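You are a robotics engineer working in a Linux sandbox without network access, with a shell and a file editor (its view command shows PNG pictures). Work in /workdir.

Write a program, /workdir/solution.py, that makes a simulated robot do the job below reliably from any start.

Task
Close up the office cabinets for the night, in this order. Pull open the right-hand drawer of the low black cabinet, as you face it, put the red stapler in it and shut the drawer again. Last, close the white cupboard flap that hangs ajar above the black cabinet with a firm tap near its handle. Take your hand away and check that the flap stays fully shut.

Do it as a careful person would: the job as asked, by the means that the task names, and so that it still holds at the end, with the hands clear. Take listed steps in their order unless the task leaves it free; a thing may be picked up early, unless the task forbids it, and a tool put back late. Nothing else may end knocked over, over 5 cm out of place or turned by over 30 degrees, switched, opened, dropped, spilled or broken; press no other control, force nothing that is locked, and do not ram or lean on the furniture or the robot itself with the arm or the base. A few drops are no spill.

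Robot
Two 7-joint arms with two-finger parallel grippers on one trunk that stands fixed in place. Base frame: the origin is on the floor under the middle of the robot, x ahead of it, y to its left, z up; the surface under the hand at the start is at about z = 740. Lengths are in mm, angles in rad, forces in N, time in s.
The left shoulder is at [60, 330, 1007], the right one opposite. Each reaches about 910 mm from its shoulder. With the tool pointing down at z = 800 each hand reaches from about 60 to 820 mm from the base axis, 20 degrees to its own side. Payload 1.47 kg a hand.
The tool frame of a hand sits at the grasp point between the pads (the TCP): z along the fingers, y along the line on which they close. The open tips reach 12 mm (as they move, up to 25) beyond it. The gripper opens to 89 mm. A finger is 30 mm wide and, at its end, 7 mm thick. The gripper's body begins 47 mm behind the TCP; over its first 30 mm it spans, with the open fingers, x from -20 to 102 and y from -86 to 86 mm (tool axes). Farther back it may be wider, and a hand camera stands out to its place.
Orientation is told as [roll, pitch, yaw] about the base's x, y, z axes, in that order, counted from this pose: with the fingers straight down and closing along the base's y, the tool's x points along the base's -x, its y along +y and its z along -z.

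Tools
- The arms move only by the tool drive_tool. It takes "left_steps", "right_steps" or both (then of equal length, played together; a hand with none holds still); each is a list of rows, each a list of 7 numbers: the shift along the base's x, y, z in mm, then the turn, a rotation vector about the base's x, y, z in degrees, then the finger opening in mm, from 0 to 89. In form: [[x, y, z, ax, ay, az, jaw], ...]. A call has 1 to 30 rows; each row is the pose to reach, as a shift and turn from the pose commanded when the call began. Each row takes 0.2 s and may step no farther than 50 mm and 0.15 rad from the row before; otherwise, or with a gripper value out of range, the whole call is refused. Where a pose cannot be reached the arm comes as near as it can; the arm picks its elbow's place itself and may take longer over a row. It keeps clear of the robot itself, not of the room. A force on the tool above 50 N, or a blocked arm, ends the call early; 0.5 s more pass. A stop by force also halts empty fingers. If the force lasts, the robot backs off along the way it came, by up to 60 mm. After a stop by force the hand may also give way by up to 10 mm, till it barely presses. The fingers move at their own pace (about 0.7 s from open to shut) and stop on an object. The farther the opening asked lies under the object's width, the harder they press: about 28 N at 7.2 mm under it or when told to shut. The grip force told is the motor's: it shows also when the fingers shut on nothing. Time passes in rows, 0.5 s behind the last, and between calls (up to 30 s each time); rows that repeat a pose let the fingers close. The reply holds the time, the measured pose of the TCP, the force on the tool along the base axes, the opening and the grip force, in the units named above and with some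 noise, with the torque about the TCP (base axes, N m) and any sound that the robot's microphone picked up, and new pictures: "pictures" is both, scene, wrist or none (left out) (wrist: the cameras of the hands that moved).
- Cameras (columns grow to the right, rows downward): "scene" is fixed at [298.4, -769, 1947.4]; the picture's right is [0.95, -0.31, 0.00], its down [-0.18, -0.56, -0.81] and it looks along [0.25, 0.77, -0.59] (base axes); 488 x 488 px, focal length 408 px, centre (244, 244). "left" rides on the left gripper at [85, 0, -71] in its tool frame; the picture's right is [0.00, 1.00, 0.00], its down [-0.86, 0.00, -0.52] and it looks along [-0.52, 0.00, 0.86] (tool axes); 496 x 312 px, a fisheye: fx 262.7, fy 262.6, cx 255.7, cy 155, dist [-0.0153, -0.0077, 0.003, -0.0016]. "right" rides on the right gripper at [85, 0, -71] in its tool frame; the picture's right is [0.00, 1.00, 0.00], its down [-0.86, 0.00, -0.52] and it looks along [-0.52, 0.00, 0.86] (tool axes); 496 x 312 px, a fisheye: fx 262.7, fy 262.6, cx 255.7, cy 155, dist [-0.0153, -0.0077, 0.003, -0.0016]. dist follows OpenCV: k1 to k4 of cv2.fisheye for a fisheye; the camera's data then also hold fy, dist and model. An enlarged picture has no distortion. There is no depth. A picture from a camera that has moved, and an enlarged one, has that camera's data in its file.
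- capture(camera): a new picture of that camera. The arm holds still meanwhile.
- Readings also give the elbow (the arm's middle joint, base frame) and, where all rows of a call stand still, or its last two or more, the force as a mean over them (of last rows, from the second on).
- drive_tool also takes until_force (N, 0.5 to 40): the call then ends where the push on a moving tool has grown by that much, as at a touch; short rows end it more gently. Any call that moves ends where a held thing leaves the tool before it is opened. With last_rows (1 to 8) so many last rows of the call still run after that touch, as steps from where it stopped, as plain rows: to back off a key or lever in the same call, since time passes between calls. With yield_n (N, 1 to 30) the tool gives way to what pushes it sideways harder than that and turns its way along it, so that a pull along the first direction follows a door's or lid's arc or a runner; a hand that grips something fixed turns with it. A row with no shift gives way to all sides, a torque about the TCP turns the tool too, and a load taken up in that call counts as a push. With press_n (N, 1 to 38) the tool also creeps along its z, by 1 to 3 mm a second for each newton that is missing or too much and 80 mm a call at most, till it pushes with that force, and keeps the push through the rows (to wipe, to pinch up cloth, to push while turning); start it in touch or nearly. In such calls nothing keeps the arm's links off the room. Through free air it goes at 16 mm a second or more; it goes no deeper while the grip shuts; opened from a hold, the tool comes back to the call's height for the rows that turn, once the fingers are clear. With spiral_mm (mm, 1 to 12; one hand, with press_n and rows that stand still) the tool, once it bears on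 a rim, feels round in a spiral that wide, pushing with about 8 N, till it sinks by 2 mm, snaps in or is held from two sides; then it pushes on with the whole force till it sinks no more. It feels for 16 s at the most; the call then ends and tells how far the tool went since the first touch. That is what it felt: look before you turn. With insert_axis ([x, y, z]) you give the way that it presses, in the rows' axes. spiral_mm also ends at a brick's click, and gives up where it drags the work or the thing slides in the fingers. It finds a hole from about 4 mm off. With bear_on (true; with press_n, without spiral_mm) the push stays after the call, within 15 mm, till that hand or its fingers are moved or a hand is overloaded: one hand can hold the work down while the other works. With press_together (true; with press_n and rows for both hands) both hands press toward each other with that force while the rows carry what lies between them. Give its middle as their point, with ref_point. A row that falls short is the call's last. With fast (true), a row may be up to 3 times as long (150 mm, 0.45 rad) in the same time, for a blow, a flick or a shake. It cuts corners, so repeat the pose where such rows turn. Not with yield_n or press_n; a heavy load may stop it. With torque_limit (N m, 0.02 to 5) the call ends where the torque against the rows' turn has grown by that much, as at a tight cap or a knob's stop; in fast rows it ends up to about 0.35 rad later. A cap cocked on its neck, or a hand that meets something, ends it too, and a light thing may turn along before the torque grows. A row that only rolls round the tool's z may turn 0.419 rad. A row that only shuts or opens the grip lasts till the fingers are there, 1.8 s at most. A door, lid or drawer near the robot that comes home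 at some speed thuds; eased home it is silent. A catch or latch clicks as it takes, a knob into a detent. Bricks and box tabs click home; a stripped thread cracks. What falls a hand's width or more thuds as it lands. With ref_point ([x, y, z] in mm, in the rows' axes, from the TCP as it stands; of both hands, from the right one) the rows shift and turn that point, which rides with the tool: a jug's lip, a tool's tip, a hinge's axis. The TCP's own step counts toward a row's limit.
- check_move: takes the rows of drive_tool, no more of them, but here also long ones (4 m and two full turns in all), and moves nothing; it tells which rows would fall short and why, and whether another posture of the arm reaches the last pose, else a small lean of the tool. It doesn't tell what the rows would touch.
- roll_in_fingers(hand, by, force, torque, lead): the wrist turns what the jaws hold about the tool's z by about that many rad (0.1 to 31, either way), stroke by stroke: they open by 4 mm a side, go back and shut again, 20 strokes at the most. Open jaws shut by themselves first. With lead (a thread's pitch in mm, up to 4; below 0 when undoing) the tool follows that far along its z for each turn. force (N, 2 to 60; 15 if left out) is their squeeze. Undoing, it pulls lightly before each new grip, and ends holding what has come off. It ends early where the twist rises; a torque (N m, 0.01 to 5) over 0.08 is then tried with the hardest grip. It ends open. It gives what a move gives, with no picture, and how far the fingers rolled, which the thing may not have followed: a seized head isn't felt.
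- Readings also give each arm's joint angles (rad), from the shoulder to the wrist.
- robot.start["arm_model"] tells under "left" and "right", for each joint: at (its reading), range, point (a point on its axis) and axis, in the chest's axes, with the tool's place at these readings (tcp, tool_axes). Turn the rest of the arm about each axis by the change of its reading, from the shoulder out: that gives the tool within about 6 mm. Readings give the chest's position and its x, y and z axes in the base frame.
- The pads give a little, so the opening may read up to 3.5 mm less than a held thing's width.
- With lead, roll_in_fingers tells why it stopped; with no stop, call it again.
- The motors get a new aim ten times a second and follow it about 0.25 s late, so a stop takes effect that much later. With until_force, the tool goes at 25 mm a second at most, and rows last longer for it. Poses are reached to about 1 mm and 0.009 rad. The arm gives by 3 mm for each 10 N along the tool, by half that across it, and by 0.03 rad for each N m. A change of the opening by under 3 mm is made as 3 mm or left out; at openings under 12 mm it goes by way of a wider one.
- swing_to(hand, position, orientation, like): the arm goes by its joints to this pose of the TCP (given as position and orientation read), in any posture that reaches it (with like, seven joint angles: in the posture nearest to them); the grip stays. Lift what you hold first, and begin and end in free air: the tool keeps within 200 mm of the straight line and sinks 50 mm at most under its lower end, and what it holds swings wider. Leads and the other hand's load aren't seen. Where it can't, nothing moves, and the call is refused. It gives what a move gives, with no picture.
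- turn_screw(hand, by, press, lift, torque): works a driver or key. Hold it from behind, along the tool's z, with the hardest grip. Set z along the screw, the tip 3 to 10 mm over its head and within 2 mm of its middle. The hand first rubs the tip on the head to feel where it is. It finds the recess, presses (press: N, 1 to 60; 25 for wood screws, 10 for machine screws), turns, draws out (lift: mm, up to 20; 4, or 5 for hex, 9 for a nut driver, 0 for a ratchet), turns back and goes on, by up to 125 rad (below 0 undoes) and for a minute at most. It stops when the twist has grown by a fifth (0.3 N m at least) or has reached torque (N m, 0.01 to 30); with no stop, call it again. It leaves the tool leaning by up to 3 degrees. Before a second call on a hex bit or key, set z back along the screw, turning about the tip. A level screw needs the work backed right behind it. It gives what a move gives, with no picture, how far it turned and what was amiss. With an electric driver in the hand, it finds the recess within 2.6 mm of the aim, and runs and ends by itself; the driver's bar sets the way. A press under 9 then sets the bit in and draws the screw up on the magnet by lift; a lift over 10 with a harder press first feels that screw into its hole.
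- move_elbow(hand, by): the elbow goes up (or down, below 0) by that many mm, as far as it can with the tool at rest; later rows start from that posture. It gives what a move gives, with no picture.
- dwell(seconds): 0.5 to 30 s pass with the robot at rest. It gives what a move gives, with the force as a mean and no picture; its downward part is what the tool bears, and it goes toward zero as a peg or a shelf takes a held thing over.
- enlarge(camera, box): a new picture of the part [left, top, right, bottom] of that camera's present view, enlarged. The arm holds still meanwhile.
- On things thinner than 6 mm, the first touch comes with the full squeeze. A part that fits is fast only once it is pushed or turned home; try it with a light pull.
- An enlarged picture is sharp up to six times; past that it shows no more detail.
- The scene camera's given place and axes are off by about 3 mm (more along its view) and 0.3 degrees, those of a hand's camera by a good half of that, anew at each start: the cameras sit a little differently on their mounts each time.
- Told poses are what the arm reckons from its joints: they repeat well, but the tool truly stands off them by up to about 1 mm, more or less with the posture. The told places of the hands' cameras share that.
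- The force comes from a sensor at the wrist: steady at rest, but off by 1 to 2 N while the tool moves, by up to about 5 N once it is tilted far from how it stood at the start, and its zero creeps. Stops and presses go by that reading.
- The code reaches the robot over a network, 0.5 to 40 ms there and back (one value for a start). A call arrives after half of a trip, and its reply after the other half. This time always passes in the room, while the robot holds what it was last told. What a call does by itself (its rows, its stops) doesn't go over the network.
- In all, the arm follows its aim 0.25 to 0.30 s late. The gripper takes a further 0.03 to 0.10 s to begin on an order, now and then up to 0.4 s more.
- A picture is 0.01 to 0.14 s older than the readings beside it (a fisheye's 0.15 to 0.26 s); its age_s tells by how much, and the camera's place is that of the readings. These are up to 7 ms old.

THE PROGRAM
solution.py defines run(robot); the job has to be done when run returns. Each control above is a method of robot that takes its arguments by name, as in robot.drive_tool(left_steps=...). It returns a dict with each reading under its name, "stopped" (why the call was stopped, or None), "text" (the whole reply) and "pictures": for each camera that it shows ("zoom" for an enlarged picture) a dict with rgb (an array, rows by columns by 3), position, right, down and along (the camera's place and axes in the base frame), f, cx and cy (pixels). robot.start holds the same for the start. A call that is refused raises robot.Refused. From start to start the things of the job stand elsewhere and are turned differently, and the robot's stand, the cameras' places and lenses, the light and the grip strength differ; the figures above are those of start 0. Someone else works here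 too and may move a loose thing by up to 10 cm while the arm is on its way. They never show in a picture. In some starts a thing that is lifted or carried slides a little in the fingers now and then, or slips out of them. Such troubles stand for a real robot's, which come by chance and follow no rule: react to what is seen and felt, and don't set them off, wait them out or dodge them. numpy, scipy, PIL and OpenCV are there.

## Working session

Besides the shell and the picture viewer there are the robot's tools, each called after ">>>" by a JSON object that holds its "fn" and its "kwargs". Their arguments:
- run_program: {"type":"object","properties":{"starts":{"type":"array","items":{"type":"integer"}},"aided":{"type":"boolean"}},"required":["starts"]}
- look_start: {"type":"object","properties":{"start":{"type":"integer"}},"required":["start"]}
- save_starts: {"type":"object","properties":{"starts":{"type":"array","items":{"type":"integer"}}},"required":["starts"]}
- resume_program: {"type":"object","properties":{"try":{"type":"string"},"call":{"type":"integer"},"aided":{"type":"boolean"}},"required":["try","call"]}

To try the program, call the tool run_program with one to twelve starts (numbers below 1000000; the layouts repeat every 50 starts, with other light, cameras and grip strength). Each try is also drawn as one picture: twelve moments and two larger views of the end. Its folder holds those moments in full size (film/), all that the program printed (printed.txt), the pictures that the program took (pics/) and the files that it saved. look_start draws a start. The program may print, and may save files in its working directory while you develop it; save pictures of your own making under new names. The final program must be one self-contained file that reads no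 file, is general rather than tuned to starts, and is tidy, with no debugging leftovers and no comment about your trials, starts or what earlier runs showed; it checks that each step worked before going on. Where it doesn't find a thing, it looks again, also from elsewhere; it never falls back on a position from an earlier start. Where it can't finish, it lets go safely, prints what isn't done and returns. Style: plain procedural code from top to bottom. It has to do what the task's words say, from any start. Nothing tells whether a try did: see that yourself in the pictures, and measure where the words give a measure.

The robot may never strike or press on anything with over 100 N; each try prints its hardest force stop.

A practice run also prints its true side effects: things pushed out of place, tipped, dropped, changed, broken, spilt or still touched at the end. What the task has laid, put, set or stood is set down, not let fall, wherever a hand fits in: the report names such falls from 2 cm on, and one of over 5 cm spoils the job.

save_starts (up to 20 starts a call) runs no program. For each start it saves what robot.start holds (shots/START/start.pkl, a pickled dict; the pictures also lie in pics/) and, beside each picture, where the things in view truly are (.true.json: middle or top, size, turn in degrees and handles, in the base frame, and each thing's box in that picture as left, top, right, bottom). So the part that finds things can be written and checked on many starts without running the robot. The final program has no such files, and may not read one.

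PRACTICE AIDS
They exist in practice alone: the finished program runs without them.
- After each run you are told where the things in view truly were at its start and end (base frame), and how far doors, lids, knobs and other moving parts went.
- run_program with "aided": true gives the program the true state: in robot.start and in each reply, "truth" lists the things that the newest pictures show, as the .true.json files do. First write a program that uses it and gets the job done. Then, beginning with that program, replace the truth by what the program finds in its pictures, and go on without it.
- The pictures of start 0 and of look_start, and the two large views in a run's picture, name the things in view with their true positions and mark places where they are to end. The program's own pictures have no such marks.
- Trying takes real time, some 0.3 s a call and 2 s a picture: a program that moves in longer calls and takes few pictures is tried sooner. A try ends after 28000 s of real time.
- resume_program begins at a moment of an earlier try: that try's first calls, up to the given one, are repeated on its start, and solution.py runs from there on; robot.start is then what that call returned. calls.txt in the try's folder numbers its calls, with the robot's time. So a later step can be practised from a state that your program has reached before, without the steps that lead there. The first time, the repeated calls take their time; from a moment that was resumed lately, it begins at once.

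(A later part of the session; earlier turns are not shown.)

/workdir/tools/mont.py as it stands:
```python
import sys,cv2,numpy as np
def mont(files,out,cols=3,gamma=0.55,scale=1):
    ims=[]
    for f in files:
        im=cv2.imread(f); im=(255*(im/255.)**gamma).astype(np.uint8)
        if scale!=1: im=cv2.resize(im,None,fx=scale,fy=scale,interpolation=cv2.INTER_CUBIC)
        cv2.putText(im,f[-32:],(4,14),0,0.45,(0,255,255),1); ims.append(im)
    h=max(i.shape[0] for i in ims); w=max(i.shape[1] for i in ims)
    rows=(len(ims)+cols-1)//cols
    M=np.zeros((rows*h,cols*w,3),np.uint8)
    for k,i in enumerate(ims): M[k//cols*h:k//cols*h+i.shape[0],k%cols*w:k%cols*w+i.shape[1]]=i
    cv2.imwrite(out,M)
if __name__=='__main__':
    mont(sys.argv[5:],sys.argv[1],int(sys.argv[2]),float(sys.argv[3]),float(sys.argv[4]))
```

View /workdir/tmp/m.png

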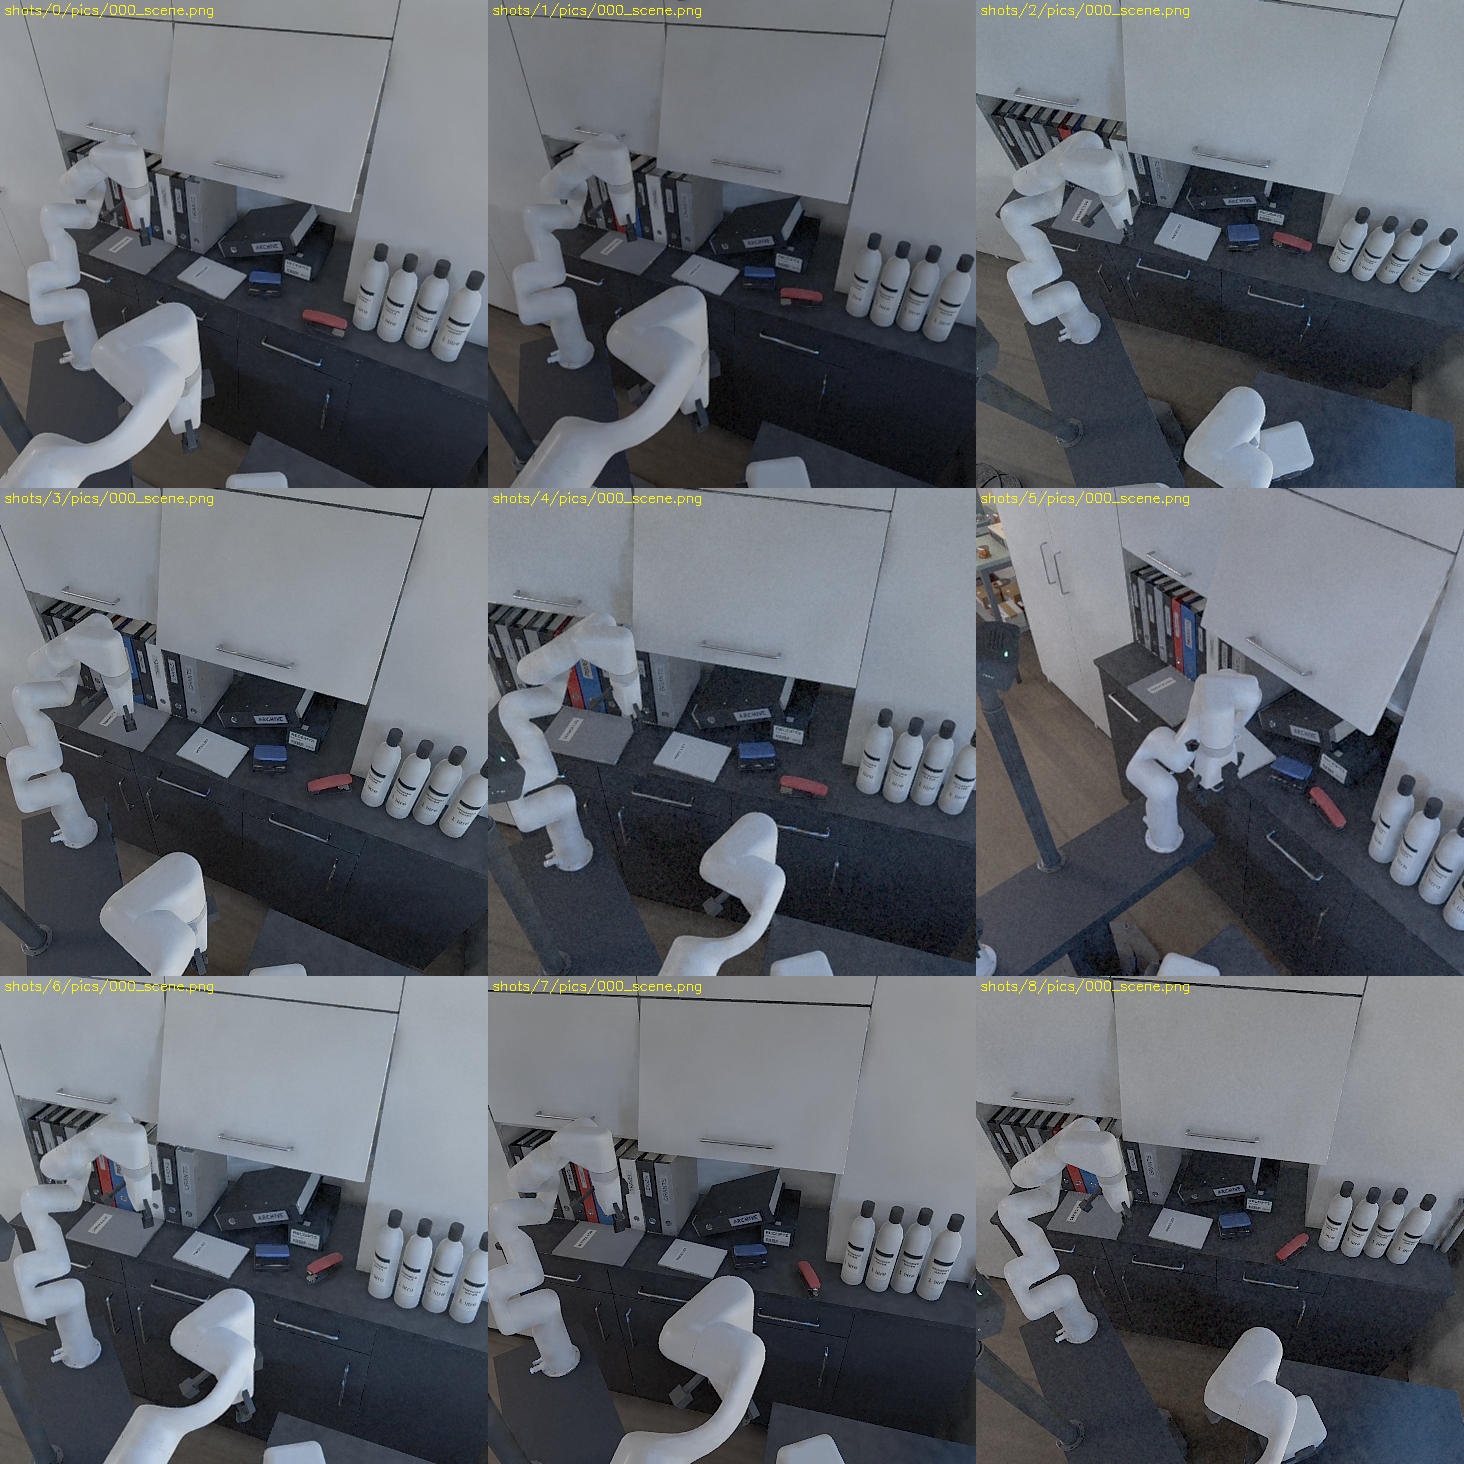

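```bash
cd /workdir; cat > tools/summ2.py <<'E'
import json,glob,pickle,numpy as np
seen={}
for s in range(50):
    try: 
        T=sum([json.load(open(f'shots/{s}/pics/000_{c}.true.json'))['things'] for c in('scene','left','right')],[])
    except: continue
    d={t['name']:t for t in T}
    dr=d['right base drawer']; n=np.array(dr['axis']); n/=np.linalg.norm(n); u=np.array([-n[1],n[0],0]); o=np.array(dr['handles'][0]); o[2]=0
    R=np.array([u,-n,[0,0,1]]); ya=np.degrees(np.arctan2(u[1],u[0]))
    st=d['stapler']; c=np.array(st['centre'])
    print(s,o[:2],round(ya),'stapler',(R@(c-o)).round(),(st['yaw']-ya+180)%360-180,'dL %.0f dR %.0f'%(np.hypot(c[0]-60,c[1]-330),np.hypot(c[0]-60,c[1]+330)), 'rel L %.0f R %.0f'%tuple((st['yaw']-np.degrees(np.arctan2(c[1]-y,c[0]-60))+90)%180-90 for y in(330,-330)))
    for k,t in d.items():
        if k not in seen:
            seen[k]={a:((R@(np.array(b).reshape(3)-o)).round() if a in('centre','handles','pivot') else (R@b).round(2) if a=='axis' else b-ya if a=='yaw' else b) for a,b in t.items() if a not in('box','name')}
for k,v in seen.items(): print(k,v)
E
python3 tools/summ2.py; python3 tools/mont.py tmp/m.png 2 0.6 1.6 shots/{5,14,24,29}/pics/000_scene.png
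```

```text
0 [718.  28.] -45 stapler [ 82.  68. 971.] 178.0 dL 825 dR 840 rel L -25 R -71
1 [754.  -7.] -45 stapler [  3. 106. 971.] 20.0 dL 815 dR 867 rel L -6 R -52
2 [718.  28.] -45 stapler [ 10. 177. 971.] -2.0 dL 811 dR 922 rel L -34 R -78
3 [754.  -7.] -45 stapler [ 55. 126. 971.] -147.0 dL 871 dR 903 rel L 7 R -36
4 [683.  -7.] -45 stapler [  2.  64. 971.] 4.0 dL 731 dR 764 rel L -17 R -70
5 [438. 528.] 0 stapler [  1. 133. 971.] -11.0 dL 503 dR 1061 rel L -52 R -80
6 [718.  28.] -45 stapler [  7. 170. 971.] 59.0 dL 805 dR 915 rel L 27 R -17
7 [754.  -7.] -45 stapler [ 49.  88. 971.] 113.0 dL 849 dR 865 rel L 89 R 44
8 [718.  28.] -45 stapler [ 62.  86. 971.] -131.0 dL 814 dR 849 rel L 25 R -22
9 [718.  28.] -45 stapler [ 34. 181. 971.] 178.0 dL 834 dR 932 rel L -33 R -77
10 [718.  28.] -45 stapler [ 48. 126. 971.] 136.0 dL 819 dR 883 rel L -71 R 63
11 [683.  -7.] -45 stapler [ 51. 120. 971.] 52.0 dL 798 dR 832 rel L 28 R -20
12 [718.  28.] -45 stapler [ 60. 114. 971.] 111.0 dL 824 dR 876 rel L 85 R 39
13 [438. 528.] 0 stapler [  0. 212. 971.] -2.0 dL 558 dR 1135 rel L -49 R -73
14 [718.  28.] -45 stapler [ 35. 112. 971.] -24.0 dL 801 dR 866 rel L -51 R 83
15 [718.  28.] -45 stapler [ 54. 158. 971.] -170.0 dL 840 dR 916 rel L -19 R -63
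16 [718.  28.] -45 stapler [ 47.  69. 971.] -173.0 dL 794 dR 829 rel L -17 R -65
17 [438. 528.] 0 stapler [ 13.  75. 971.] -15.0 dL 477 dR 1012 rel L -50 R -82
18 [718.  28.] -45 stapler [  2. 183. 971.] 25.0 dL 808 dR 927 rel L -8 R -52
19 [718.  28.] -45 stapler [ 47. 132. 971.] -63.0 dL 820 dR 888 rel L 89 R 44
20 [683.  -7.] -45 stapler [ 38. 103. 971.] -128.0 dL 779 dR 812 rel L 29 R -20
21 [754.  -7.] -45 stapler [ -1. 116. 971.] -26.0 dL 816 dR 875 rel L -53 R 81
22 [754.  -7.] -45 stapler [ 32. 139. 971.] 44.0 dL 856 dR 907 rel L 17 R -27
23 [718.  28.] -45 stapler [ 41. 133. 971.] 41.0 dL 816 dR 888 rel L 13 R -32
24 [438. 528.] 0 stapler [ 41.  67. 971.] -150.0 dL 496 dR 1015 rel L -2 R -36
25 [754.  -7.] -45 stapler [ 66. 144. 971.] -126.0 dL 888 dR 923 rel L 28 R -15
26 [438. 528.] 0 stapler [ 50. 106. 971.] -86.0 dL 525 dR 1055 rel L 59 R 28
27 [718.  28.] -45 stapler [ 54. 112. 971.] -11.0 dL 818 dR 872 rel L -37 R -83
28 [683.  -7.] -45 stapler [ 54. 173. 971.] 90.0 dL 824 dR 883 rel L 63 R 18
29 [438. 478.] 0 stapler [ 44. 147. 971.] 12.0 dL 515 dR 1044 rel L -23 R -54
right base drawer {'centre': array([ -0., 206., 841.]), 'handles': array([  0.,   0., 858.]), 'moves': 'slides', 'axis': array([ 0., -1.,  0.]), 'now': 0.0, 'shut_open': [0.0, 374.0]}
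stapler {'centre': array([ 82.,  68., 971.]), 'size': [150.0, 38.0, 32.0], 'yaw': np.float64(178.0), 'tilt': 0, 'foot_top_z': [955.0, 987.0]}
right cupboard flap {'centre': array([-204.,  160., 1580.]), 'handles': array([-204.,   70., 1452.]), 'moves': 'turns', 'axis': array([-1.,  0.,  0.]), 'pivot': array([-506.,  221., 1778.]), 'now': 20.0, 'shut_open': [0.0, 85.0]}
price list {'centre': array([-368.,  122.,  959.]), 'size': [150.0, 210.0, 8.0], 'yaw': np.float64(84.0), 'tilt': 0, 'foot_top_z': [955.0, 963.0]}
colour meter {'centre': array([ 105., -496.,  855.]), 'size': [137.0, 180.0, 230.0], 'yaw': np.float64(-60.0), 'tilt': 0, 'foot_top_z': [740.0, 970.0]}
service log {'centre': array([-738.,  122.,  961.]), 'size': [200.0, 280.0, 12.0], 'yaw': np.float64(90.0), 'tilt': 0, 'foot_top_z': [955.0, 967.0]}
hole punch lever {'centre': array([-164.,  153., 1013.]), 'handles': array([-155.,  128., 1027.]), 'moves': 'turns', 'axis': array([0.94, 0.35, 0.  ]), 'pivot': array([-178.,  190.,  989.]), 'now': -0.0, 'shut_open': [0.0, 16.0]}
grants binder {'centre': array([-498.,  372., 1112.]), 'size': [60.0, 285.0, 315.0], 'yaw': np.float64(0.0), 'tilt': 0, 'foot_top_z': [955.0, 1270.0]}
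leases binder {'centre': array([-564.,  372., 1112.]), 'size': [60.0, 285.0, 315.0], 'yaw': np.float64(0.0), 'tilt': 0, 'foot_top_z': [955.0, 1270.0]}
travel binder {'centre': array([-629.,  372., 1112.]), 'size': [60.0, 285.0, 315.0], 'yaw': np.float64(0.0), 'tilt': 0, 'foot_top_z': [955.0, 1270.0]}
middle base drawer {'centre': array([-442.,  206.,  841.]), 'handles': array([-441.,    0.,  858.]), 'moves': 'slides', 'axis': array([ 0., -1.,  0.]), 'now': 0.0, 'shut_open': [0.0, 374.0]}
stapler arm {'centre': array([  2., 133., 996.]), 'handles': array([ -38.,  141., 1011.]), 'moves': 'turns', 'axis': array([-0.19, -0.98,  0.  ]), 'pivot': array([ 59., 122., 979.]), 'now': -0.0, 'shut_open': [0.0, 9.0]}
hole punch {'centre': array([-168.,  162.,  974.]), 'size': [115.0, 105.0, 38.0], 'yaw': np.float64(20.0), 'tilt': 0, 'foot_top_z': [955.0, 993.0]}
sealed deionised water bottle {'centre': array([ 192.,  152., 1110.]), 'size': [70.0, 70.0, 310.0], 'yaw': np.float64(-30.0), 'tilt': 0, 'foot_top_z': [955.0, 1265.0]}
```

View /workdir/tmp/m.png

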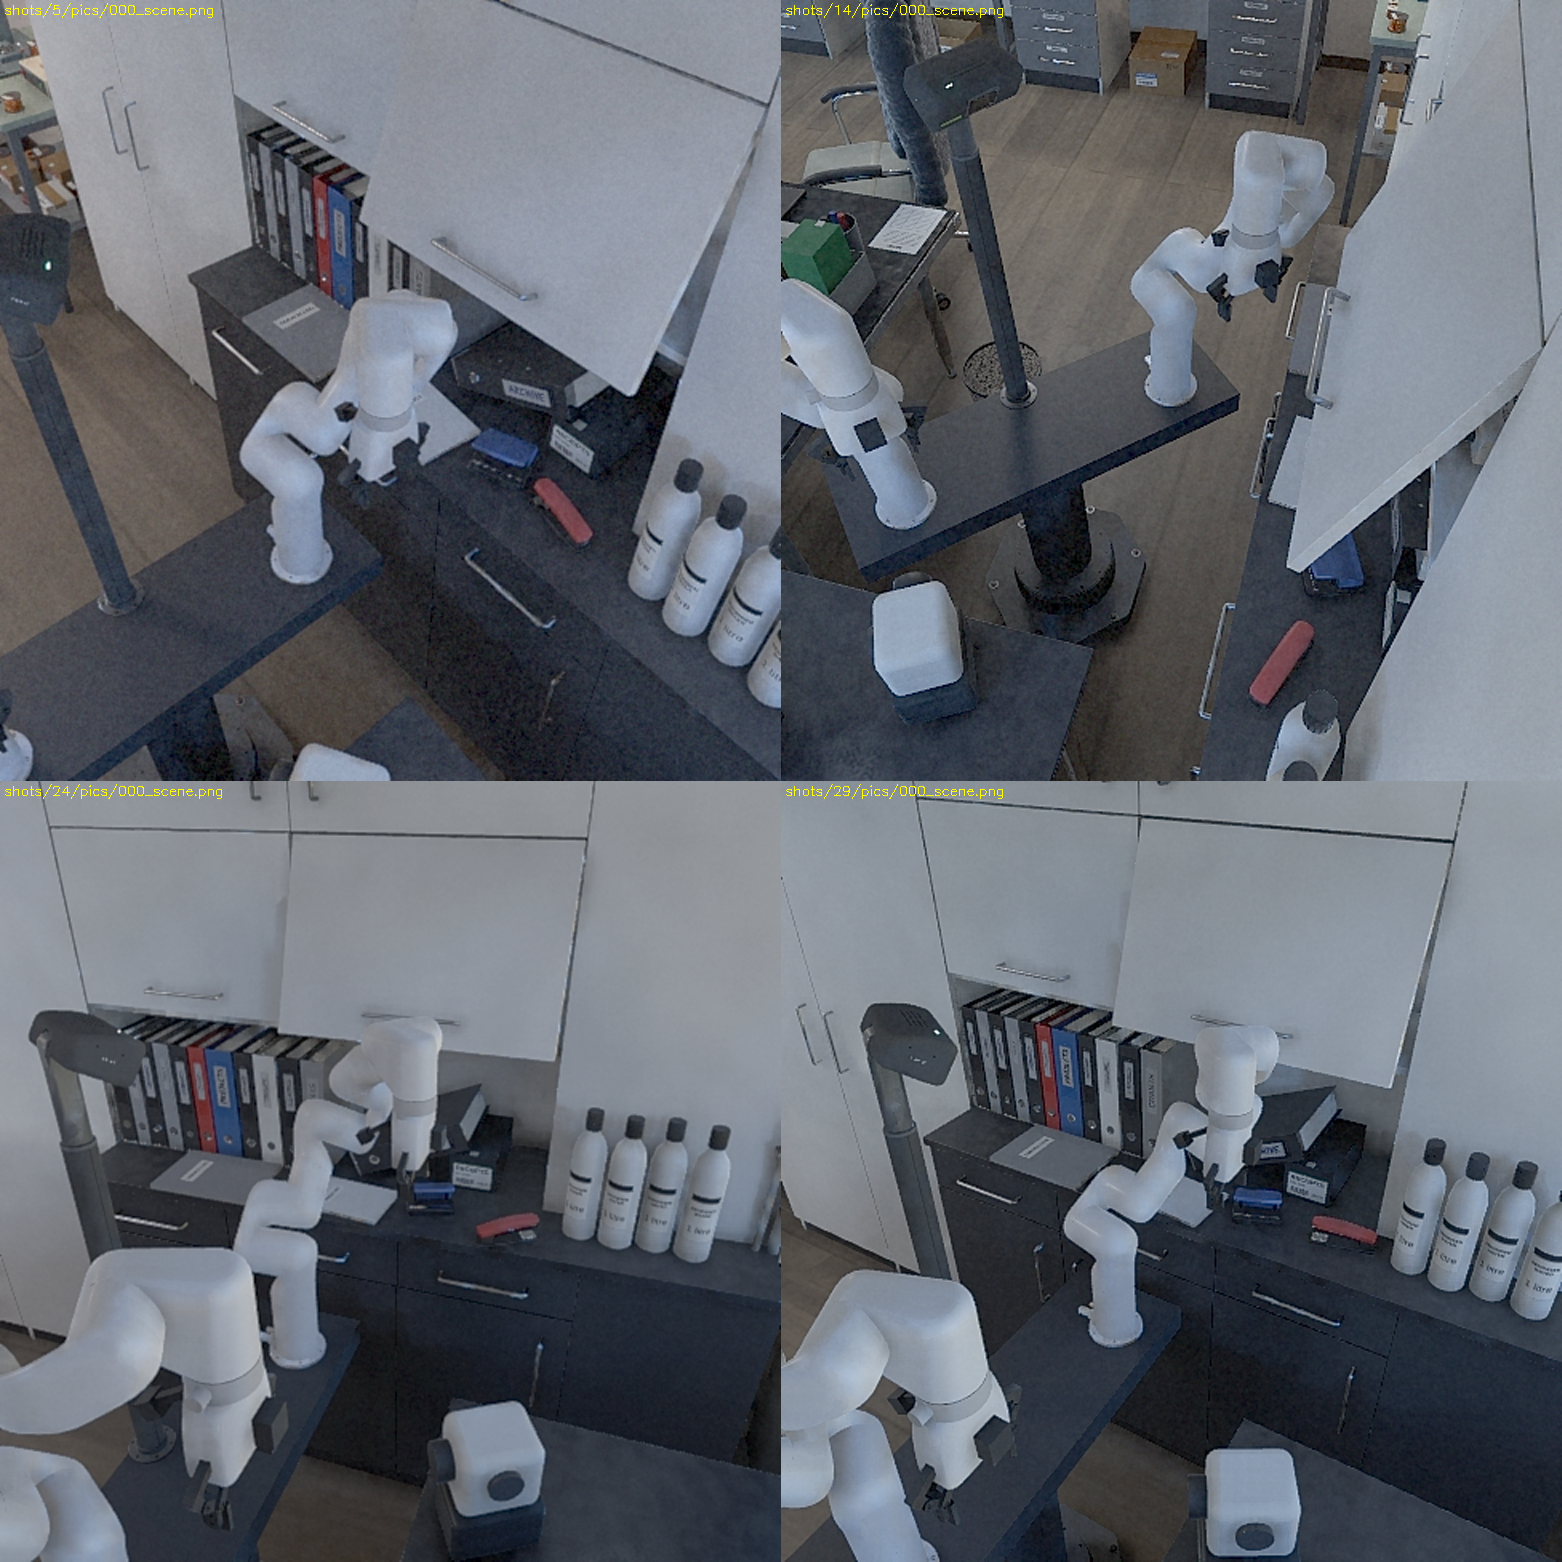

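```bash
cd /workdir; cat > tools/base.py <<'E'
import numpy as np, cv2, pickle
from scipy.spatial.transform import Rotation as Rot
np.set_printoptions(precision=3,suppress=True,linewidth=160)
R0=np.diag([-1.,1.,-1.])
def unit(v):
    v=np.asarray(v,float); return v/np.linalg.norm(v)
def pose(r,h): return np.array(r[h+'_position'],float), Rot.from_euler('xyz',r[h+'_orientation']).as_matrix()@R0
def rpy(R): return Rot.from_matrix(R@R0).as_euler('xyz').tolist()
def tool(yaw,pitch,roll=0):
    """z along heading yaw, pitch below horizontal; camera on top at roll 0 (deg)"""
    y,p=np.radians(yaw),np.radians(pitch)
    z=np.array([np.cos(y)*np.cos(p),np.sin(y)*np.cos(p),-np.sin(p)]); x=np.array([np.cos(y)*np.sin(p),np.sin(y)*np.sin(p),np.cos(p)])
    return np.column_stack([x,np.cross(z,x),z])@Rot.from_euler('z',roll,degrees=True).as_matrix()
def rod(a,t):
    K=np.array([[0,-a[2],a[1]],[a[2],0,-a[0]],[-a[1],a[0],0]]); return np.eye(3)+np.sin(t)*K+(1-np.cos(t))*K@K
def fk(m,q,chest=np.array([0,0,1007.])):
    R=np.eye(3); t=chest.copy(); P=[];A=[];F=[]
    for i in range(7):
        p=np.array(m['point'][i]); a=unit(m['axis'][i]); P.append(R@p+t); A.append(R@a)
        Ri=rod(a,q[i]-m['at'][i]); t=t+R@(p-Ri@p); R=R@Ri; F.append((R,t))
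    return R@np.array(m['tcp'])+t, R@np.array(m['tool_axes']).T, np.array(P), np.array(A), F
def jac(p,P,A): return np.vstack([np.cross(A,p-P).T/300,A.T])
def ik(m,p,R,q,it=100):
    q=np.array(q,float); lim=np.array(m['range'])
    for k in range(it):
        pp,RR,P,A,_=fk(m,q); e=np.r_[(p-pp)/300,Rot.from_matrix(R@RR.T).as_rotvec()]
        n=np.linalg.norm(e)
        if n<1e-3: return q
        J=jac(pp,P,A); dq=J.T@np.linalg.solve(J@J.T+1e-3*np.eye(6),e*min(1,0.3/n))
        q=np.clip(q+dq,lim[:,0]+.05,lim[:,1]-.05)
    return None
def project(c,P):
    d=np.asarray(P,float)-c['position']; x=d@np.array(c['right']); y=d@np.array(c['down']); z=d@np.array(c['along'])
    if c.get('model')=='fisheye':
        r=np.hypot(x,y)+1e-9; th=np.arctan2(r,z); k=c['dist']; td=th*(1+k[0]*th**2+k[1]*th**4+k[2]*th**6+k[3]*th**8)
        return np.stack([c['cx']+c['f']*td*x/r,c['cy']+c['fy']*td*y/r],-1)
    return np.stack([c['cx']+c['f']*x/z,c['cy']+c.get('fy',c['f'])*y/z],-1)
def cabframe(T):
    dr=[t for t in T if t['name']=='right base drawer'][0]; n=unit(dr['axis']); o=np.array(dr['handles'][0])-n*dr['now']; o[2]=0
    C=np.array([[-n[1],n[0],0],-n,[0,0,1]]).T
    return C,o,np.degrees(np.arctan2(C[1,0],C[0,0]))
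class H:
    def __init__(s,robot):
        s.robot=robot; s.r=robot.start; s.jaw={h:min(89,s.r[h+'_grip_width']) for h in('left','right')}; s.log=[]
    def show(s,h,tag=''):
        r=s.r; print(tag,'t',r['t'],'p',r[h+'_position'],'F',r[h+'_force'],'w',r[h+'_grip_width'],'q',r[h+'_joint angles'],'stop',r['stopped'],[l for l in r['text'].split('\n') if not l.startswith(('left_','right_','chest','t:'))])
    def rows(s,h,p,R=None,jaw=None,step=40,n=None):
        p0,R0_=pose(s.r,h); R=R0_ if R is None else R
        if jaw is not None: s.jaw[h]=jaw
        d=p-p0; w=Rot.from_matrix(R@R0_.T).as_rotvec()
        n=n or int(max(1,np.ceil(np.linalg.norm(d)/step),np.ceil(np.linalg.norm(w)/0.13)))
        return [list(d*k/n)+list(np.degrees(w)*k/n)+[s.jaw[h]] for k in range(1,n+1)]
    def go(s,h,p,R=None,jaw=None,step=40,n=None,hold=0,**kw):
        rows=s.rows(h,p,R,jaw,step,n); rows+=rows[-1:]*hold
        q0=s.r[h+'_joint angles']; a=pose(s.r,h)
        s.r=s.robot.drive_tool(**{h+'_steps':rows},**kw); s.show(h,'go'); s.log.append((h,q0,a,rows,s.r[h+'_joint angles'])); return s.r
    def swing(s,h,p,R,like=None):
        kw={} if like is None else dict(like=list(map(float,like)))
        s.r=s.robot.swing_to(hand=h,position=list(map(float,p)),orientation=rpy(R),**kw); s.show(h,'swing'); return s.r
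E
cat > tmp/t.py <<'E'
import sys,json; sys.path.insert(0,'tools')
from base import *
st=pickle.load(open('shots/0/start.pkl','rb')); m=st['arm_model']['left']
C,o,ya=cabframe(json.load(open('shots/0/pics/000_scene.true.json'))['things'])
for h in('left','right'):
    p,R,P,A,F=fk(st['arm_model'][h],np.zeros(7)); print(p,R,P,A,sep='\n')
rng=np.random.default_rng(0)
for name,p,R in [('look',[-150,-150,1150],tool(ya+50,35)),('pre',[-30,-80,900],tool(ya+90,30))]:
    print(name)
    for k in range(12):
        q=ik(m,C@p+o,R,np.array(m['at'])*(k==0)+rng.normal(0,1,7)*(k>0))
        if q is not None: print(q,(fk(m,q)[2][3]-o)@C)
E
python3 tmp/t.py
```

```text
[ -41.063  330.094 1889.298]
[[-1. -0. -0.]
 [ 0. -1. -0.]
 [-0. -0.  1.]]
[[  60.     330.    1007.   ]
 [  60.     330.    1007.   ]
 [  60.043  330.048 1299.989]
 [ 112.484  330.065 1300.031]
 [  35.027  330.    1642.526]
 [  35.027  330.    1642.526]
 [ -40.982  330.097 1739.498]]
[[ 0.  0. -1.]
 [ 0.  1.  0.]
 [ 0. -0. -1.]
 [ 0.  1.  0.]
 [ 0.  0. -1.]
 [ 0.  1. -0.]
 [ 0.  0. -1.]]
[ -41.079 -329.984 1889.36 ]
[[-1. -0. -0.]
 [ 0. -1.  0.]
 [-0.  0.  1.]]
[[  60.    -330.    1007.   ]
 [  60.    -330.    1007.   ]
 [  59.992 -329.989 1300.025]
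 [ 112.529 -330.013 1300.022]
 [  35.02  -329.988 1642.545]
 [  35.02  -329.988 1642.545]
 [ -41.007 -329.972 1739.56 ]]
[[ 0.  0.  1.]
 [ 0.  1.  0.]
 [-0. -0.  1.]
 [ 0.  1.  0.]
 [-0. -0.  1.]
 [ 0.  1. -0.]
 [-0.  0.  1.]]
look
[ 1.45   0.281 -0.589  1.465  2.379 -0.991 -1.846] [-563.926 -304.737 1276.466]
[-0.863 -1.142  1.144  2.099  0.818  0.738  0.204] [-611.36  -504.669 1148.721]
pre
[-1.574 -1.575  1.574  1.342  0.599  1.091  1.272] [-434.043 -421.119 1005.722]
[-1.579 -1.648  1.493  1.332  0.711  1.134  1.222] [-433.731 -419.661  988.526]
```

```bash
cd /workdir; cat >> tools/base.py <<'E'
def iks(m,p,R,n=40,seed=0):
    rng=np.random.default_rng(seed); out=[]; lim=np.array(m['range'])
    for k in range(n):
        q=ik(m,p,R,rng.uniform(lim[:,0],lim[:,1])*0.8)
        if q is not None: out.append(q)
    return out
def save(name,obj): pickle.dump(obj,open(name+'.pkl','wb'))
E
cat > tmp/t.py <<'E'
import sys,json; sys.path.insert(0,'tools')
from base import *
st=pickle.load(open('shots/0/start.pkl','rb')); m=st['arm_model']['left']
C,o,ya=cabframe(json.load(open('shots/0/pics/000_scene.true.json'))['things'])
for name,p,R in [('look',[-150,-150,1150],tool(ya+50,35)),('pre',[-30,-80,900],tool(ya+90,30)),('pre',[-30,-80,900],tool(ya+75,40))]:
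    print(name)
    for q in sorted(iks(m,C@p+o,R,100),key=lambda q:q[6]): print(q,(fk(m,q)[2][3]-o)@C)
E
python3 tmp/t.py
```

```text
look
[ 1.871  0.736 -1.671  1.418 -2.838 -0.884 -2.6  ] [-542.643 -397.939 1227.675]
[ 1.852  0.545 -1.376  1.409  3.004 -0.87  -2.282] [-556.248 -367.42  1252.382]
[-1.377 -0.416  2.035  1.427  2.707 -0.903 -2.068] [-562.032 -341.633 1265.624]
[-1.384 -0.409  2.052  1.429  2.691 -0.906 -2.057] [-562.267 -340.162 1266.237]
[ 1.757  0.408 -1.089  1.429  2.689 -0.907 -2.056] [-562.252 -339.999 1266.311]
[-1.39  -0.403  2.067  1.431  2.677 -0.909 -2.046] [-562.598 -338.831 1266.835]
[ 1.44   0.279 -0.575  1.466  2.373 -0.993 -1.842] [-563.893 -303.949 1276.606]
[ 1.306  0.258 -0.397  1.475  2.304 -1.02  -1.799] [-563.315 -294.563 1278.01 ]
[-2.04  -0.242  3.004  1.486  2.221 -1.058 -1.75 ] [-562.016 -282.38  1279.077]
[ 0.852  0.24   0.172  1.499  2.133 -1.103 -1.701] [-559.859 -268.565 1279.37 ]
[ 0.012  0.691  1.529  1.543  1.493 -1.608 -1.538] [-507.422 -157.675 1231.471]
[-1.538 -1.975  0.571  2.038  1.675  1.665 -0.06 ] [-462.224 -441.872  932.502]
[-1.538 -1.975  0.571  2.038  1.675  1.665 -0.06 ] [-462.216 -441.862  932.503]
[-0.938 -1.28   1.107  2.079  0.989  0.851  0.107] [-590.915 -515.397 1113.613]
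[-0.924 -1.254  1.115  2.083  0.96   0.829  0.122] [-594.694 -513.861 1120.244]
[ 2.236  1.22  -2.016  2.087  0.918  0.801  0.145] [-599.745 -511.534 1128.925]
[-0.893 -1.197  1.132  2.09   0.89   0.782  0.162] [-603.162 -509.731 1134.771]
[-0.826 -1.072  1.156  2.11   0.72   0.687  0.265] [-620.93  -496.835 1165.702]
[-0.755 -0.946  1.163  2.13   0.517  0.61   0.399] [-637.578 -478.525 1195.354]
[-0.719 -0.885  1.158  2.139  0.407  0.582  0.474] [-645.061 -467.896 1208.858]
[-0.699 -0.852  1.153  2.143  0.343  0.569  0.518] [-649.023 -461.539 1216.061]
[-0.693 -0.843  1.152  2.144  0.326  0.566  0.53 ] [-650.062 -459.78  1217.956]
[ 2.452  0.838 -1.992  2.145  0.317  0.564  0.537] [-650.705 -458.868 1218.944]
[-0.669 -0.805  1.144  2.148  0.252  0.554  0.582] [-654.316 -452.161 1225.726]
[0.257 1.929 2.543 2.152 3.004 2.534 0.664] [-413.899 -131.104  944.766]
[-0.625 -0.742  1.126  2.152  0.12   0.541  0.676] [-661.183 -438.213 1238.36 ]
[ 2.582  0.659 -2.049  2.154 -0.056  0.539  0.801] [-669.235 -418.386 1253.476]
[-0.518 -0.61   1.068  2.151 -0.159  0.544  0.874] [-673.523 -405.829 1261.638]
[ 2.691  0.545 -2.115  2.146 -0.296  0.561  0.971] [-678.704 -387.976 1271.676]
[ 2.703  0.534 -2.123  2.145 -0.319  0.564  0.987] [-679.513 -384.903 1273.234]
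[-0.414 -0.514  1.003  2.142 -0.36   0.572  1.016] [-681.008 -379.028 1276.083]
[ 2.743  0.502 -2.149  2.141 -0.384  0.576  1.032] [-681.767 -375.62  1277.663]
[ 2.798  0.462 -2.187  2.135 -0.464  0.595  1.087] [-684.371 -363.577 1282.817]
[-0.312 -0.441  0.934  2.131 -0.504  0.607  1.115] [-685.505 -357.085 1285.337]
[-0.111  1.619  2.352  2.119 -2.507  2.418  1.202] [-465.847  -45.003 1029.661]
[-0.143 -0.358  0.81   2.117 -0.662  0.662  1.22 ] [-689.668 -329.542 1294.132]
[-0.141 -0.358  0.808  2.117 -0.663  0.662  1.221] [-689.741 -329.309 1294.192]
[ 0.133 -0.28   0.589  2.1   -0.813  0.735  1.316] [-692.233 -298.588 1300.672]
[ 0.152 -0.277  0.573  2.099 -0.821  0.739  1.32 ] [-692.336 -296.843 1300.94 ]
[ 0.271 -0.257  0.473  2.094 -0.865  0.766  1.346] [-692.555 -286.855 1302.291]
[ 0.313 -0.251  0.437  2.092 -0.878  0.774  1.354] [-692.617 -283.625 1302.655]
[ 0.357 -0.247  0.399  2.091 -0.891  0.783  1.362] [-692.785 -280.408 1302.977]
[ 2.889 -1.456 -0.866  2.091 -2.25   2.277  1.362] [-498.505  -24.623 1074.312]
[ 0.421 -0.24   0.344  2.089 -0.91   0.795  1.373] [-692.699 -275.885 1303.385]
[ 0.943 -0.222 -0.113  2.074 -1.033  0.887  1.439] [-691.482 -243.693 1304.317]
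[-2.172  0.223  3.004  2.073 -1.039  0.892  1.441] [-691.357 -242.116 1304.253]
[-2.171  0.223  3.004  2.073 -1.039  0.892  1.441] [-691.357 -242.116 1304.253]
[-2.171  0.223  3.004  2.073 -1.039  0.892  1.441] [-691.357 -242.114 1304.253]
[ 1.187 -0.234 -0.325  2.069 -1.086  0.932  1.464] [-690.121 -228.639 1303.584]
[ 1.326 -0.246 -0.443  2.065 -1.118  0.962  1.479] [-689.009 -219.299 1302.749]
[ 1.585 -0.286 -0.656  2.058 -1.185  1.029  1.507] [-685.692 -198.668 1299.849]
[-1.48   0.303  2.427  2.056 -1.208  1.052  1.516] [-684.343 -191.502 1298.462]
[ 1.681 -0.309 -0.729  2.056 -1.214  1.06   1.519] [-683.891 -189.408 1298.056]
[ 1.701 -0.315 -0.744  2.055 -1.221  1.067  1.521] [-683.522 -187.25  1297.591]
[-1.435  0.315  2.393  2.054 -1.222  1.068  1.522] [-683.326 -186.802 1297.469]
[ 1.844 -0.362 -0.846  2.051 -1.273  1.125  1.539] [-679.418 -170.511 1293.402]
[-1.067  0.481  2.162  2.042 -1.382  1.261  1.568] [-667.461 -134.379 1280.328]
[ 2.503 -0.93  -1.034  2.041 -1.73   1.74   1.574] [-602.225  -41.884 1203.774]
[-1.012  0.52   2.14   2.041 -1.415  1.304  1.575] [-663.077 -123.745 1275.292]
pre
[ 1.477  1.931 -2.023  1.296  1.135  1.363  1.078] [-431.385 -395.497  925.009]
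[-1.579 -1.645  1.496  1.332  0.707  1.133  1.224] [-433.729 -419.73   989.2  ]
[ 1.567  1.591 -1.585  1.34   0.625  1.1    1.26 ] [-433.974 -420.967 1001.728]
[-1.574 -1.575  1.574  1.343  0.6    1.091  1.271] [-434.116 -421.224 1005.616]
[ 1.564  1.469 -1.455  1.354  0.432  1.04   1.352] [-434.26  -419.814 1030.611]
[-1.584 -1.416  1.744  1.359  0.344  1.019  1.397] [-434.375 -417.644 1043.449]
[ 1.557  1.414 -1.396  1.36   0.342  1.019  1.398] [-434.339 -417.561 1043.73 ]
[-1.589 -1.39   1.771  1.361  0.302  1.012  1.419] [-434.362 -416.192 1049.446]
[0.313 2.009 2.185 1.362 2.856 2.29  1.428] [-411.723 -163.251  909.851]
[0.313 2.009 2.185 1.362 2.856 2.29  1.428] [-411.724 -163.248  909.85 ]
[-1.591 -1.377  1.785  1.363  0.28   1.007  1.43 ] [-434.457 -415.503 1052.54 ]
[ 1.549  1.37  -1.349  1.364  0.269  1.006  1.436] [-434.402 -415.024 1054.061]
[-1.592 -1.368  1.794  1.365  0.265  1.005  1.438] [-434.492 -414.962 1054.625]
[ 1.544  1.347 -1.324  1.365  0.229  1.     1.458] [-434.356 -413.255 1059.601]
[ 1.541  1.335 -1.311  1.366  0.209  0.997  1.468] [-434.337 -412.316 1062.319]
[-1.611 -1.301  1.868  1.367  0.15   0.991  1.5  ] [-434.303 -409.257 1070.287]
[0.264 1.942 2.086 1.367 3.004 2.307 1.507] [-411.171 -150.709  924.742]
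[ 1.524  1.279 -1.249  1.368  0.111  0.988  1.521] [-434.277 -407.104 1075.395]
[-1.626 -1.256  1.92   1.369  0.07   0.986  1.544] [-434.299 -404.6   1080.814]
[ 1.49   1.196 -1.149  1.369 -0.04   0.985  1.603] [-434.063 -396.908 1094.398]
[ 1.452  1.126 -1.057  1.369 -0.171  0.992  1.674] [-433.946 -386.221 1109.811]
[-1.719 -1.087  2.144  1.364 -0.249  1.003  1.716] [-433.606 -378.664 1118.201]
[-1.743 -1.055  2.195  1.362 -0.312  1.013  1.749] [-433.474 -372.258 1124.839]
[ 0.166  1.69   1.796  1.358 -2.781  2.277  1.775] [-411.168 -123.57   983.63 ]
[-1.768 -1.029  2.242  1.358 -0.367  1.024  1.778] [-433.232 -366.235 1130.218]
[-1.791 -1.006  2.286  1.355 -0.416  1.036  1.803] [-433.052 -360.673 1134.815]
[ 1.344  0.999 -0.843  1.355 -0.431  1.039  1.81 ] [-433.074 -359.133 1136.211]
[ 0.153  1.609  1.71   1.349 -2.636  2.243  1.847] [-411.756 -120.316 1002.981]
[ 1.16   0.883 -0.53   1.332 -0.724  1.139  1.946] [-431.618 -320.481 1157.951]
[ 1.137  0.874 -0.493  1.329 -0.754  1.153  1.959] [-431.384 -316.047 1159.515]
[ 1.116  0.867 -0.459  1.326 -0.78   1.165  1.97 ] [-431.219 -312.125 1160.845]
[-2.097 -0.846  2.796  1.318 -0.864  1.206  2.002] [-430.666 -299.278 1164.372]
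[ 0.989  0.834 -0.257  1.313 -0.927  1.239  2.024] [-430.183 -289.383 1166.322]
[ 0.947  0.827 -0.191  1.311 -0.972  1.263  2.039] [-429.928 -282.173 1167.459]
[ 0.205  1.202  1.216  1.296 -1.988  1.949  2.09 ] [-417.748 -139.409 1095.532]
[ 0.64   0.845  0.302  1.288 -1.286  1.462  2.116] [-426.78  -230.411 1163.973]
[ 0.283  1.069  0.992  1.284 -1.78   1.812  2.126] [-420.394 -159.765 1122.64 ]
[ 0.541  0.876  0.469  1.284 -1.394  1.537  2.13 ] [-425.621 -213.03  1158.692]
[ 0.447  0.924  0.642  1.281 -1.511  1.621  2.138] [-424.019 -195.19  1150.166]
[ 0.428  0.935  0.678  1.281 -1.536  1.639  2.139] [-423.733 -191.441 1148.111]
pre
[-1.581 -1.975  1.128  1.551  1.468  1.282  0.684] [-446.9   -412.695  912.572]
[-1.581 -1.975  1.128  1.551  1.468  1.282  0.684] [-446.904 -412.699  912.569]
[ 1.666  1.546 -1.578  1.586  0.955  0.893  0.815] [-451.783 -444.123 1014.593]
[-1.477 -1.439  1.654  1.601  0.806  0.814  0.881] [-452.92  -442.535 1041.243]
[ 1.663  1.418 -1.47   1.604  0.775  0.8    0.896] [-453.149 -441.826 1046.444]
[-1.489 -1.324  1.748  1.618  0.629  0.741  0.971] [-454.271 -436.769 1069.828]
[ 1.646  1.285 -1.363  1.624  0.566  0.72   1.006] [-454.671 -433.832 1079.221]
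[-1.498 -1.273  1.788  1.625  0.546  0.714  1.017] [-454.803 -432.731 1082.26 ]
[ 1.633  1.224 -1.314  1.633  0.461  0.691  1.065] [-455.395 -428.165 1094.017]
[ 1.614  1.159 -1.261  1.64   0.343  0.665  1.135] [-456.221 -420.696 1109.57 ]
[-1.538 -1.13   1.906  1.643  0.286  0.656  1.17 ] [-456.641 -416.744 1116.614]
[ 1.599  1.115 -1.224  1.645  0.258  0.651  1.186] [-456.878 -414.836 1119.955]
[ 1.598  1.113 -1.222  1.645  0.254  0.651  1.189] [-456.845 -414.479 1120.404]
[-1.546 -1.106  1.925  1.646  0.241  0.649  1.197] [-457.098 -413.618 1122.065]
[-1.576 -1.04   1.986  1.649  0.106  0.637  1.281] [-457.928 -402.901 1137.24 ]
[ 1.564  1.036 -1.152  1.65   0.099  0.637  1.285] [-457.983 -402.313 1138.061]
[ 1.546  1.002 -1.12   1.651  0.028  0.635  1.329] [-458.437 -396.216 1145.479]
[ 1.528  0.972 -1.089  1.651 -0.036  0.635  1.369] [-458.901 -390.453 1151.957]
[-1.619 -0.965  2.062  1.65  -0.053  0.635  1.38 ] [-459.031 -388.783 1153.687]
[ 1.505  0.938 -1.051  1.65  -0.11   0.638  1.416] [-459.426 -383.399 1159.154]
[ 1.468  0.891 -0.993  1.647 -0.214  0.646  1.48 ] [-460.206 -372.748 1168.815]
[-1.701 -0.862  2.19   1.644 -0.281  0.654  1.521] [-460.71  -365.434 1174.652]
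[-0.01   1.847  1.956  1.642 -2.816  2.177  1.549] [-442.971  -80.683  945.957]
[ 1.412  0.834 -0.909  1.64  -0.346  0.666  1.561] [-461.162 -358.033 1180.05 ]
[-1.776 -0.797  2.298  1.634 -0.434  0.684  1.613] [-461.83  -347.289 1186.976]
[ 1.346  0.781 -0.815  1.632 -0.471  0.693  1.634] [-462.093 -342.688 1189.696]
[ 1.255  0.726 -0.688  1.621 -0.609  0.734  1.712] [-463.166 -323.849 1199.131]
[-1.903 -0.719  2.476  1.618 -0.63   0.741  1.723] [-463.334 -320.758 1200.412]
[ 1.162  0.686 -0.562  1.61  -0.723  0.777  1.772] [-464.045 -306.684 1205.68 ]
[ 1.157  0.684 -0.554  1.609 -0.729  0.779  1.775] [-464.098 -305.749 1205.994]
[-2.061 -0.659  2.69   1.602 -0.808  0.815  1.814] [-464.886 -292.92  1209.837]
[ 1.005  0.641 -0.351  1.595 -0.877  0.85   1.846] [-465.209 -280.876 1212.288]
[ 0.87   0.622 -0.172  1.584 -0.987  0.912  1.893] [-466.016 -260.761 1214.976]
[ 0.499  0.644  0.328  1.562 -1.253  1.099  1.976] [-467.11  -206.952 1211.433]
[ 0.014  0.967  1.132  1.554 -1.748  1.539  2.002] [-463.755 -108.693 1154.989]
[ 0.256  0.732  0.684  1.553 -1.445  1.262  2.008] [-466.856 -166.122 1197.682]
[ 0.246  0.738  0.7    1.553 -1.454  1.27   2.009] [-466.813 -164.215 1196.765]
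[ 0.113  0.838  0.926  1.551 -1.596  1.399  2.014] [-465.788 -135.618 1179.483]
```

```bash
cd /workdir; cat > tmp/e1.py <<'E'
def run(robot):
    h=H(robot); C,o,ya=cabframe(robot.start['truth']); W=lambda *p:C@np.array(p,float)+o
    sc=robot.start['pictures']['scene']; pics={}
    def zoom(name,P,half):
        u,v=project(sc,P); r=robot.enlarge(camera='scene',box=[int(max(0,u-half)),int(max(0,v-half)),int(min(488,u+half)),int(min(488,v+half))])
        pics[name]=r['pictures']['zoom']; print(name,{k:(v if k!='rgb' else v.shape) for k,v in pics[name].items()}); print(r['text'][-300:])
    zoom('handle',W(0,0,900),70); zoom('flap',W(-204,70,1452),60)
    h.swing('left',W(-150,-150,1150),tool(ya+50,35),[1.585,-0.286,-0.656,2.058,-1.185,1.029,1.507])
    pics['l1']=robot.capture(camera='left')['pictures']['left']
    pics['l2']=h.go('left',W(-30,0,1120),tool(ya+50,35),pictures='wrist')['pictures']['left']
    pics['l3']=h.go('left',W(-30,-150,1100),tool(ya+70,20),pictures='wrist')['pictures']['left']
    pics['l4']=h.go('left',W(-30,-100,920),tool(ya+85,25),pictures='both')['pictures']['left']
    r=robot.enlarge(camera='left',box=[150,50,350,250]); pics['z']=r['pictures']['zoom']; print({k:(v if k!='rgb' else v.shape) for k,v in pics['z'].items()})
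    pics['l5']=h.go('left',W(-30,-150,1100),tool(ya+70,20),pictures='none')
    h.go('left',W(-200,-200,1400),tool(ya+80,-15),pictures='both')
    save('log',(h.log,pics))
E
cat tools/base.py tmp/e1.py > solution.py
```

```text
(no output)
```

>>> {"fn": "run_program", "kwargs": {"starts": [0], "aided": true}}

```text
start 0: the program ran to its end; ended at 14 s after 10 calls; force stops 0; side effects: none; picture: runs/004_start0/film.png
truly, at the start (base frame, mm): right base drawer middle [864.0, 174.0, 841.0], slid to 0.0 (shut 0.0, open 374.0); stapler middle [824.0, 18.0, 971.0], turned 133.0 degrees; right cupboard flap middle [687.0, 285.0, 1580.0], turned to 20.0 degrees (shut 0.0, open 85.0); price list middle [544.0, 375.0, 959.0], turned 39.0 degrees; colour meter middle [442.0, -397.0, 855.0], turned -105.0 degrees; service log middle [283.0, 636.0, 961.0], turned 45.0 degrees; hole punch lever middle [710.0, 252.0, 1013.0], turned to -0.0 degrees (shut 0.0, open 16.0)
truly, at the end (base frame, mm): right base drawer middle [864.0, 174.0, 841.0], slid to 0.0 (shut 0.0, open 374.0); stapler middle [824.0, 18.0, 971.0], turned 133.0 degrees; right cupboard flap middle [687.0, 285.0, 1580.0], turned to 20.0 degrees (shut 0.0, open 85.0); colour meter middle [442.0, -397.0, 855.0], turned -105.0 degrees
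truly, parts that move: right base drawer slides from 0 (shut) to 374 (open) mm: 0 at the start, 0 to 0 on the way, 0 at the end; right cupboard flap turns from 0 (shut) to 85 (open) degrees: 20 at the start, 20 to 20 on the way, 20 at the end; hole punch lever turns from 0 (shut) to 16 (open) degrees: -0 at the start, -0 to -0 on the way, -0 at the end; stapler arm turns from 0 (shut) to 9 (open) degrees: -0 at the start, -0 to -0 on the way, -0 at the end
handle {'position': array([ 298.4, -769. , 1947.4]), 'right': array([ 0.95 , -0.311,  0.   ]), 'down': array([-0.182, -0.557, -0.81 ]), 'along': array([ 0.252,  0.77 , -0.586]), 'f': 1423.7, 'cx': 83.7, 'cy': -104.6, 'age_s': 0.067, 'rgb': (488, 488, 3)}
3.49 times; it has an f, cx and cy of its own
flap {'position': array([ 298.4, -769. , 1947.4]), 'right': array([ 0.95 , -0.311,  0.   ]), 'down': array([-0.182, -0.557, -0.81 ]), 'along': array([ 0.252,  0.77 , -0.586]), 'f': 1661.0, 'cx': 244.0, 'cy': 553.1, 'age_s': 0.087, 'rgb': (488, 488, 3)}
4.07 times; it has an f, cx and cy of its own
swing t 5.0 p [505.8, 27.7, 1149.5] F [0.3, 0.1, -0.1] w 88.8 q [1.48, -0.265, -0.571, 2.061, -1.157, 1.0, 1.492] stop None []
go t 6.8 p [697.2, 50.2, 1119.9] F [0.2, 0.0, -0.2] w 88.8 q [1.168, 0.326, -0.784, 1.682, -0.595, 0.459, 1.033] stop None ["left joints allow a turn about the tool's z of: [4.189, -2.967]"]
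go t 8.3 p [589.5, -57.7, 1100.0] F [0.6, -0.4, 0.1] w 88.8 q [1.639, 0.564, -0.939, 1.571, -0.887, 0.993, 1.738] stop None ["left joints allow a turn about the tool's z of: [4.887, -2.269]"]
go t 9.8 p [626.2, -22.2, 920.8] F [0.6, -0.7, 0.0] w 88.8 q [1.388, 0.911, -0.789, 1.443, -0.644, 1.023, 1.906] stop None ["left joints allow a turn about the tool's z of: [5.061, -1.92]"]
{'position': array([ 604.7,  -40.3, 1027.4]), 'right': array([ 0.642, -0.766,  0.   ]), 'down': array([-0.636, -0.533, -0.557]), 'along': array([ 0.427,  0.358, -0.83 ]), 'f': 579.2, 'cx': 263.6, 'cy': 261.7, 'age_s': 0.191, 'rgb': (496, 496, 3)}
go t 11.4 p [590.9, -56.3, 1099.2] F [0.7, -0.2, -0.2] w 88.8 q [1.637, 0.571, -0.946, 1.566, -0.871, 0.993, 1.73] stop None ["left joints allow a turn about the tool's z of: [4.887, -2.269]"]
go t 13.7 p [435.9, 27.7, 1400.4] F [1.1, 0.1, 0.6] w 88.8 q [2.611, -0.026, -1.365, 1.682, -1.833, 1.871, 1.606] stop None ["left joints allow a turn about the tool's z of: [4.538, -1.396]"]
```

```bash
cd /workdir; ls runs/004_start0 runs/004_start0/pics; cat runs/004_start0/calls.txt | cut -c1-150; python3 tools/mont.py tmp/m.png 3 0.6 1 runs/004_start0/pics/00[1-9]*.png runs/004_start0/pics/01*.png
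```

```text
runs/004_start0:
calls.txt
film
film.png
log.pkl
pics
printed.txt
solution.py

runs/004_start0/pics:
000_left.json
000_left.png
000_right.json
000_right.png
000_scene.json
000_scene.png
001_zoom.json
001_zoom.png
002_zoom.json
002_zoom.png
005_left.json
005_left.png
006_left.json
006_left.png
007_left.json
007_left.png
008_left.json
008_left.png
008_scene.json
008_scene.png
009_zoom.json
009_zoom.png
011_left.json
011_left.png
011_scene.json
011_scene.png
1 0.0 s enlarge
2 0.1 s enlarge
3 5.0 s swing_to
4 5.0 s capture
5 6.8 s drive_tool
6 8.3 s drive_tool
7 9.8 s drive_tool
8 9.8 s enlarge
9 11.4 s drive_tool
10 13.7 s drive_tool
```

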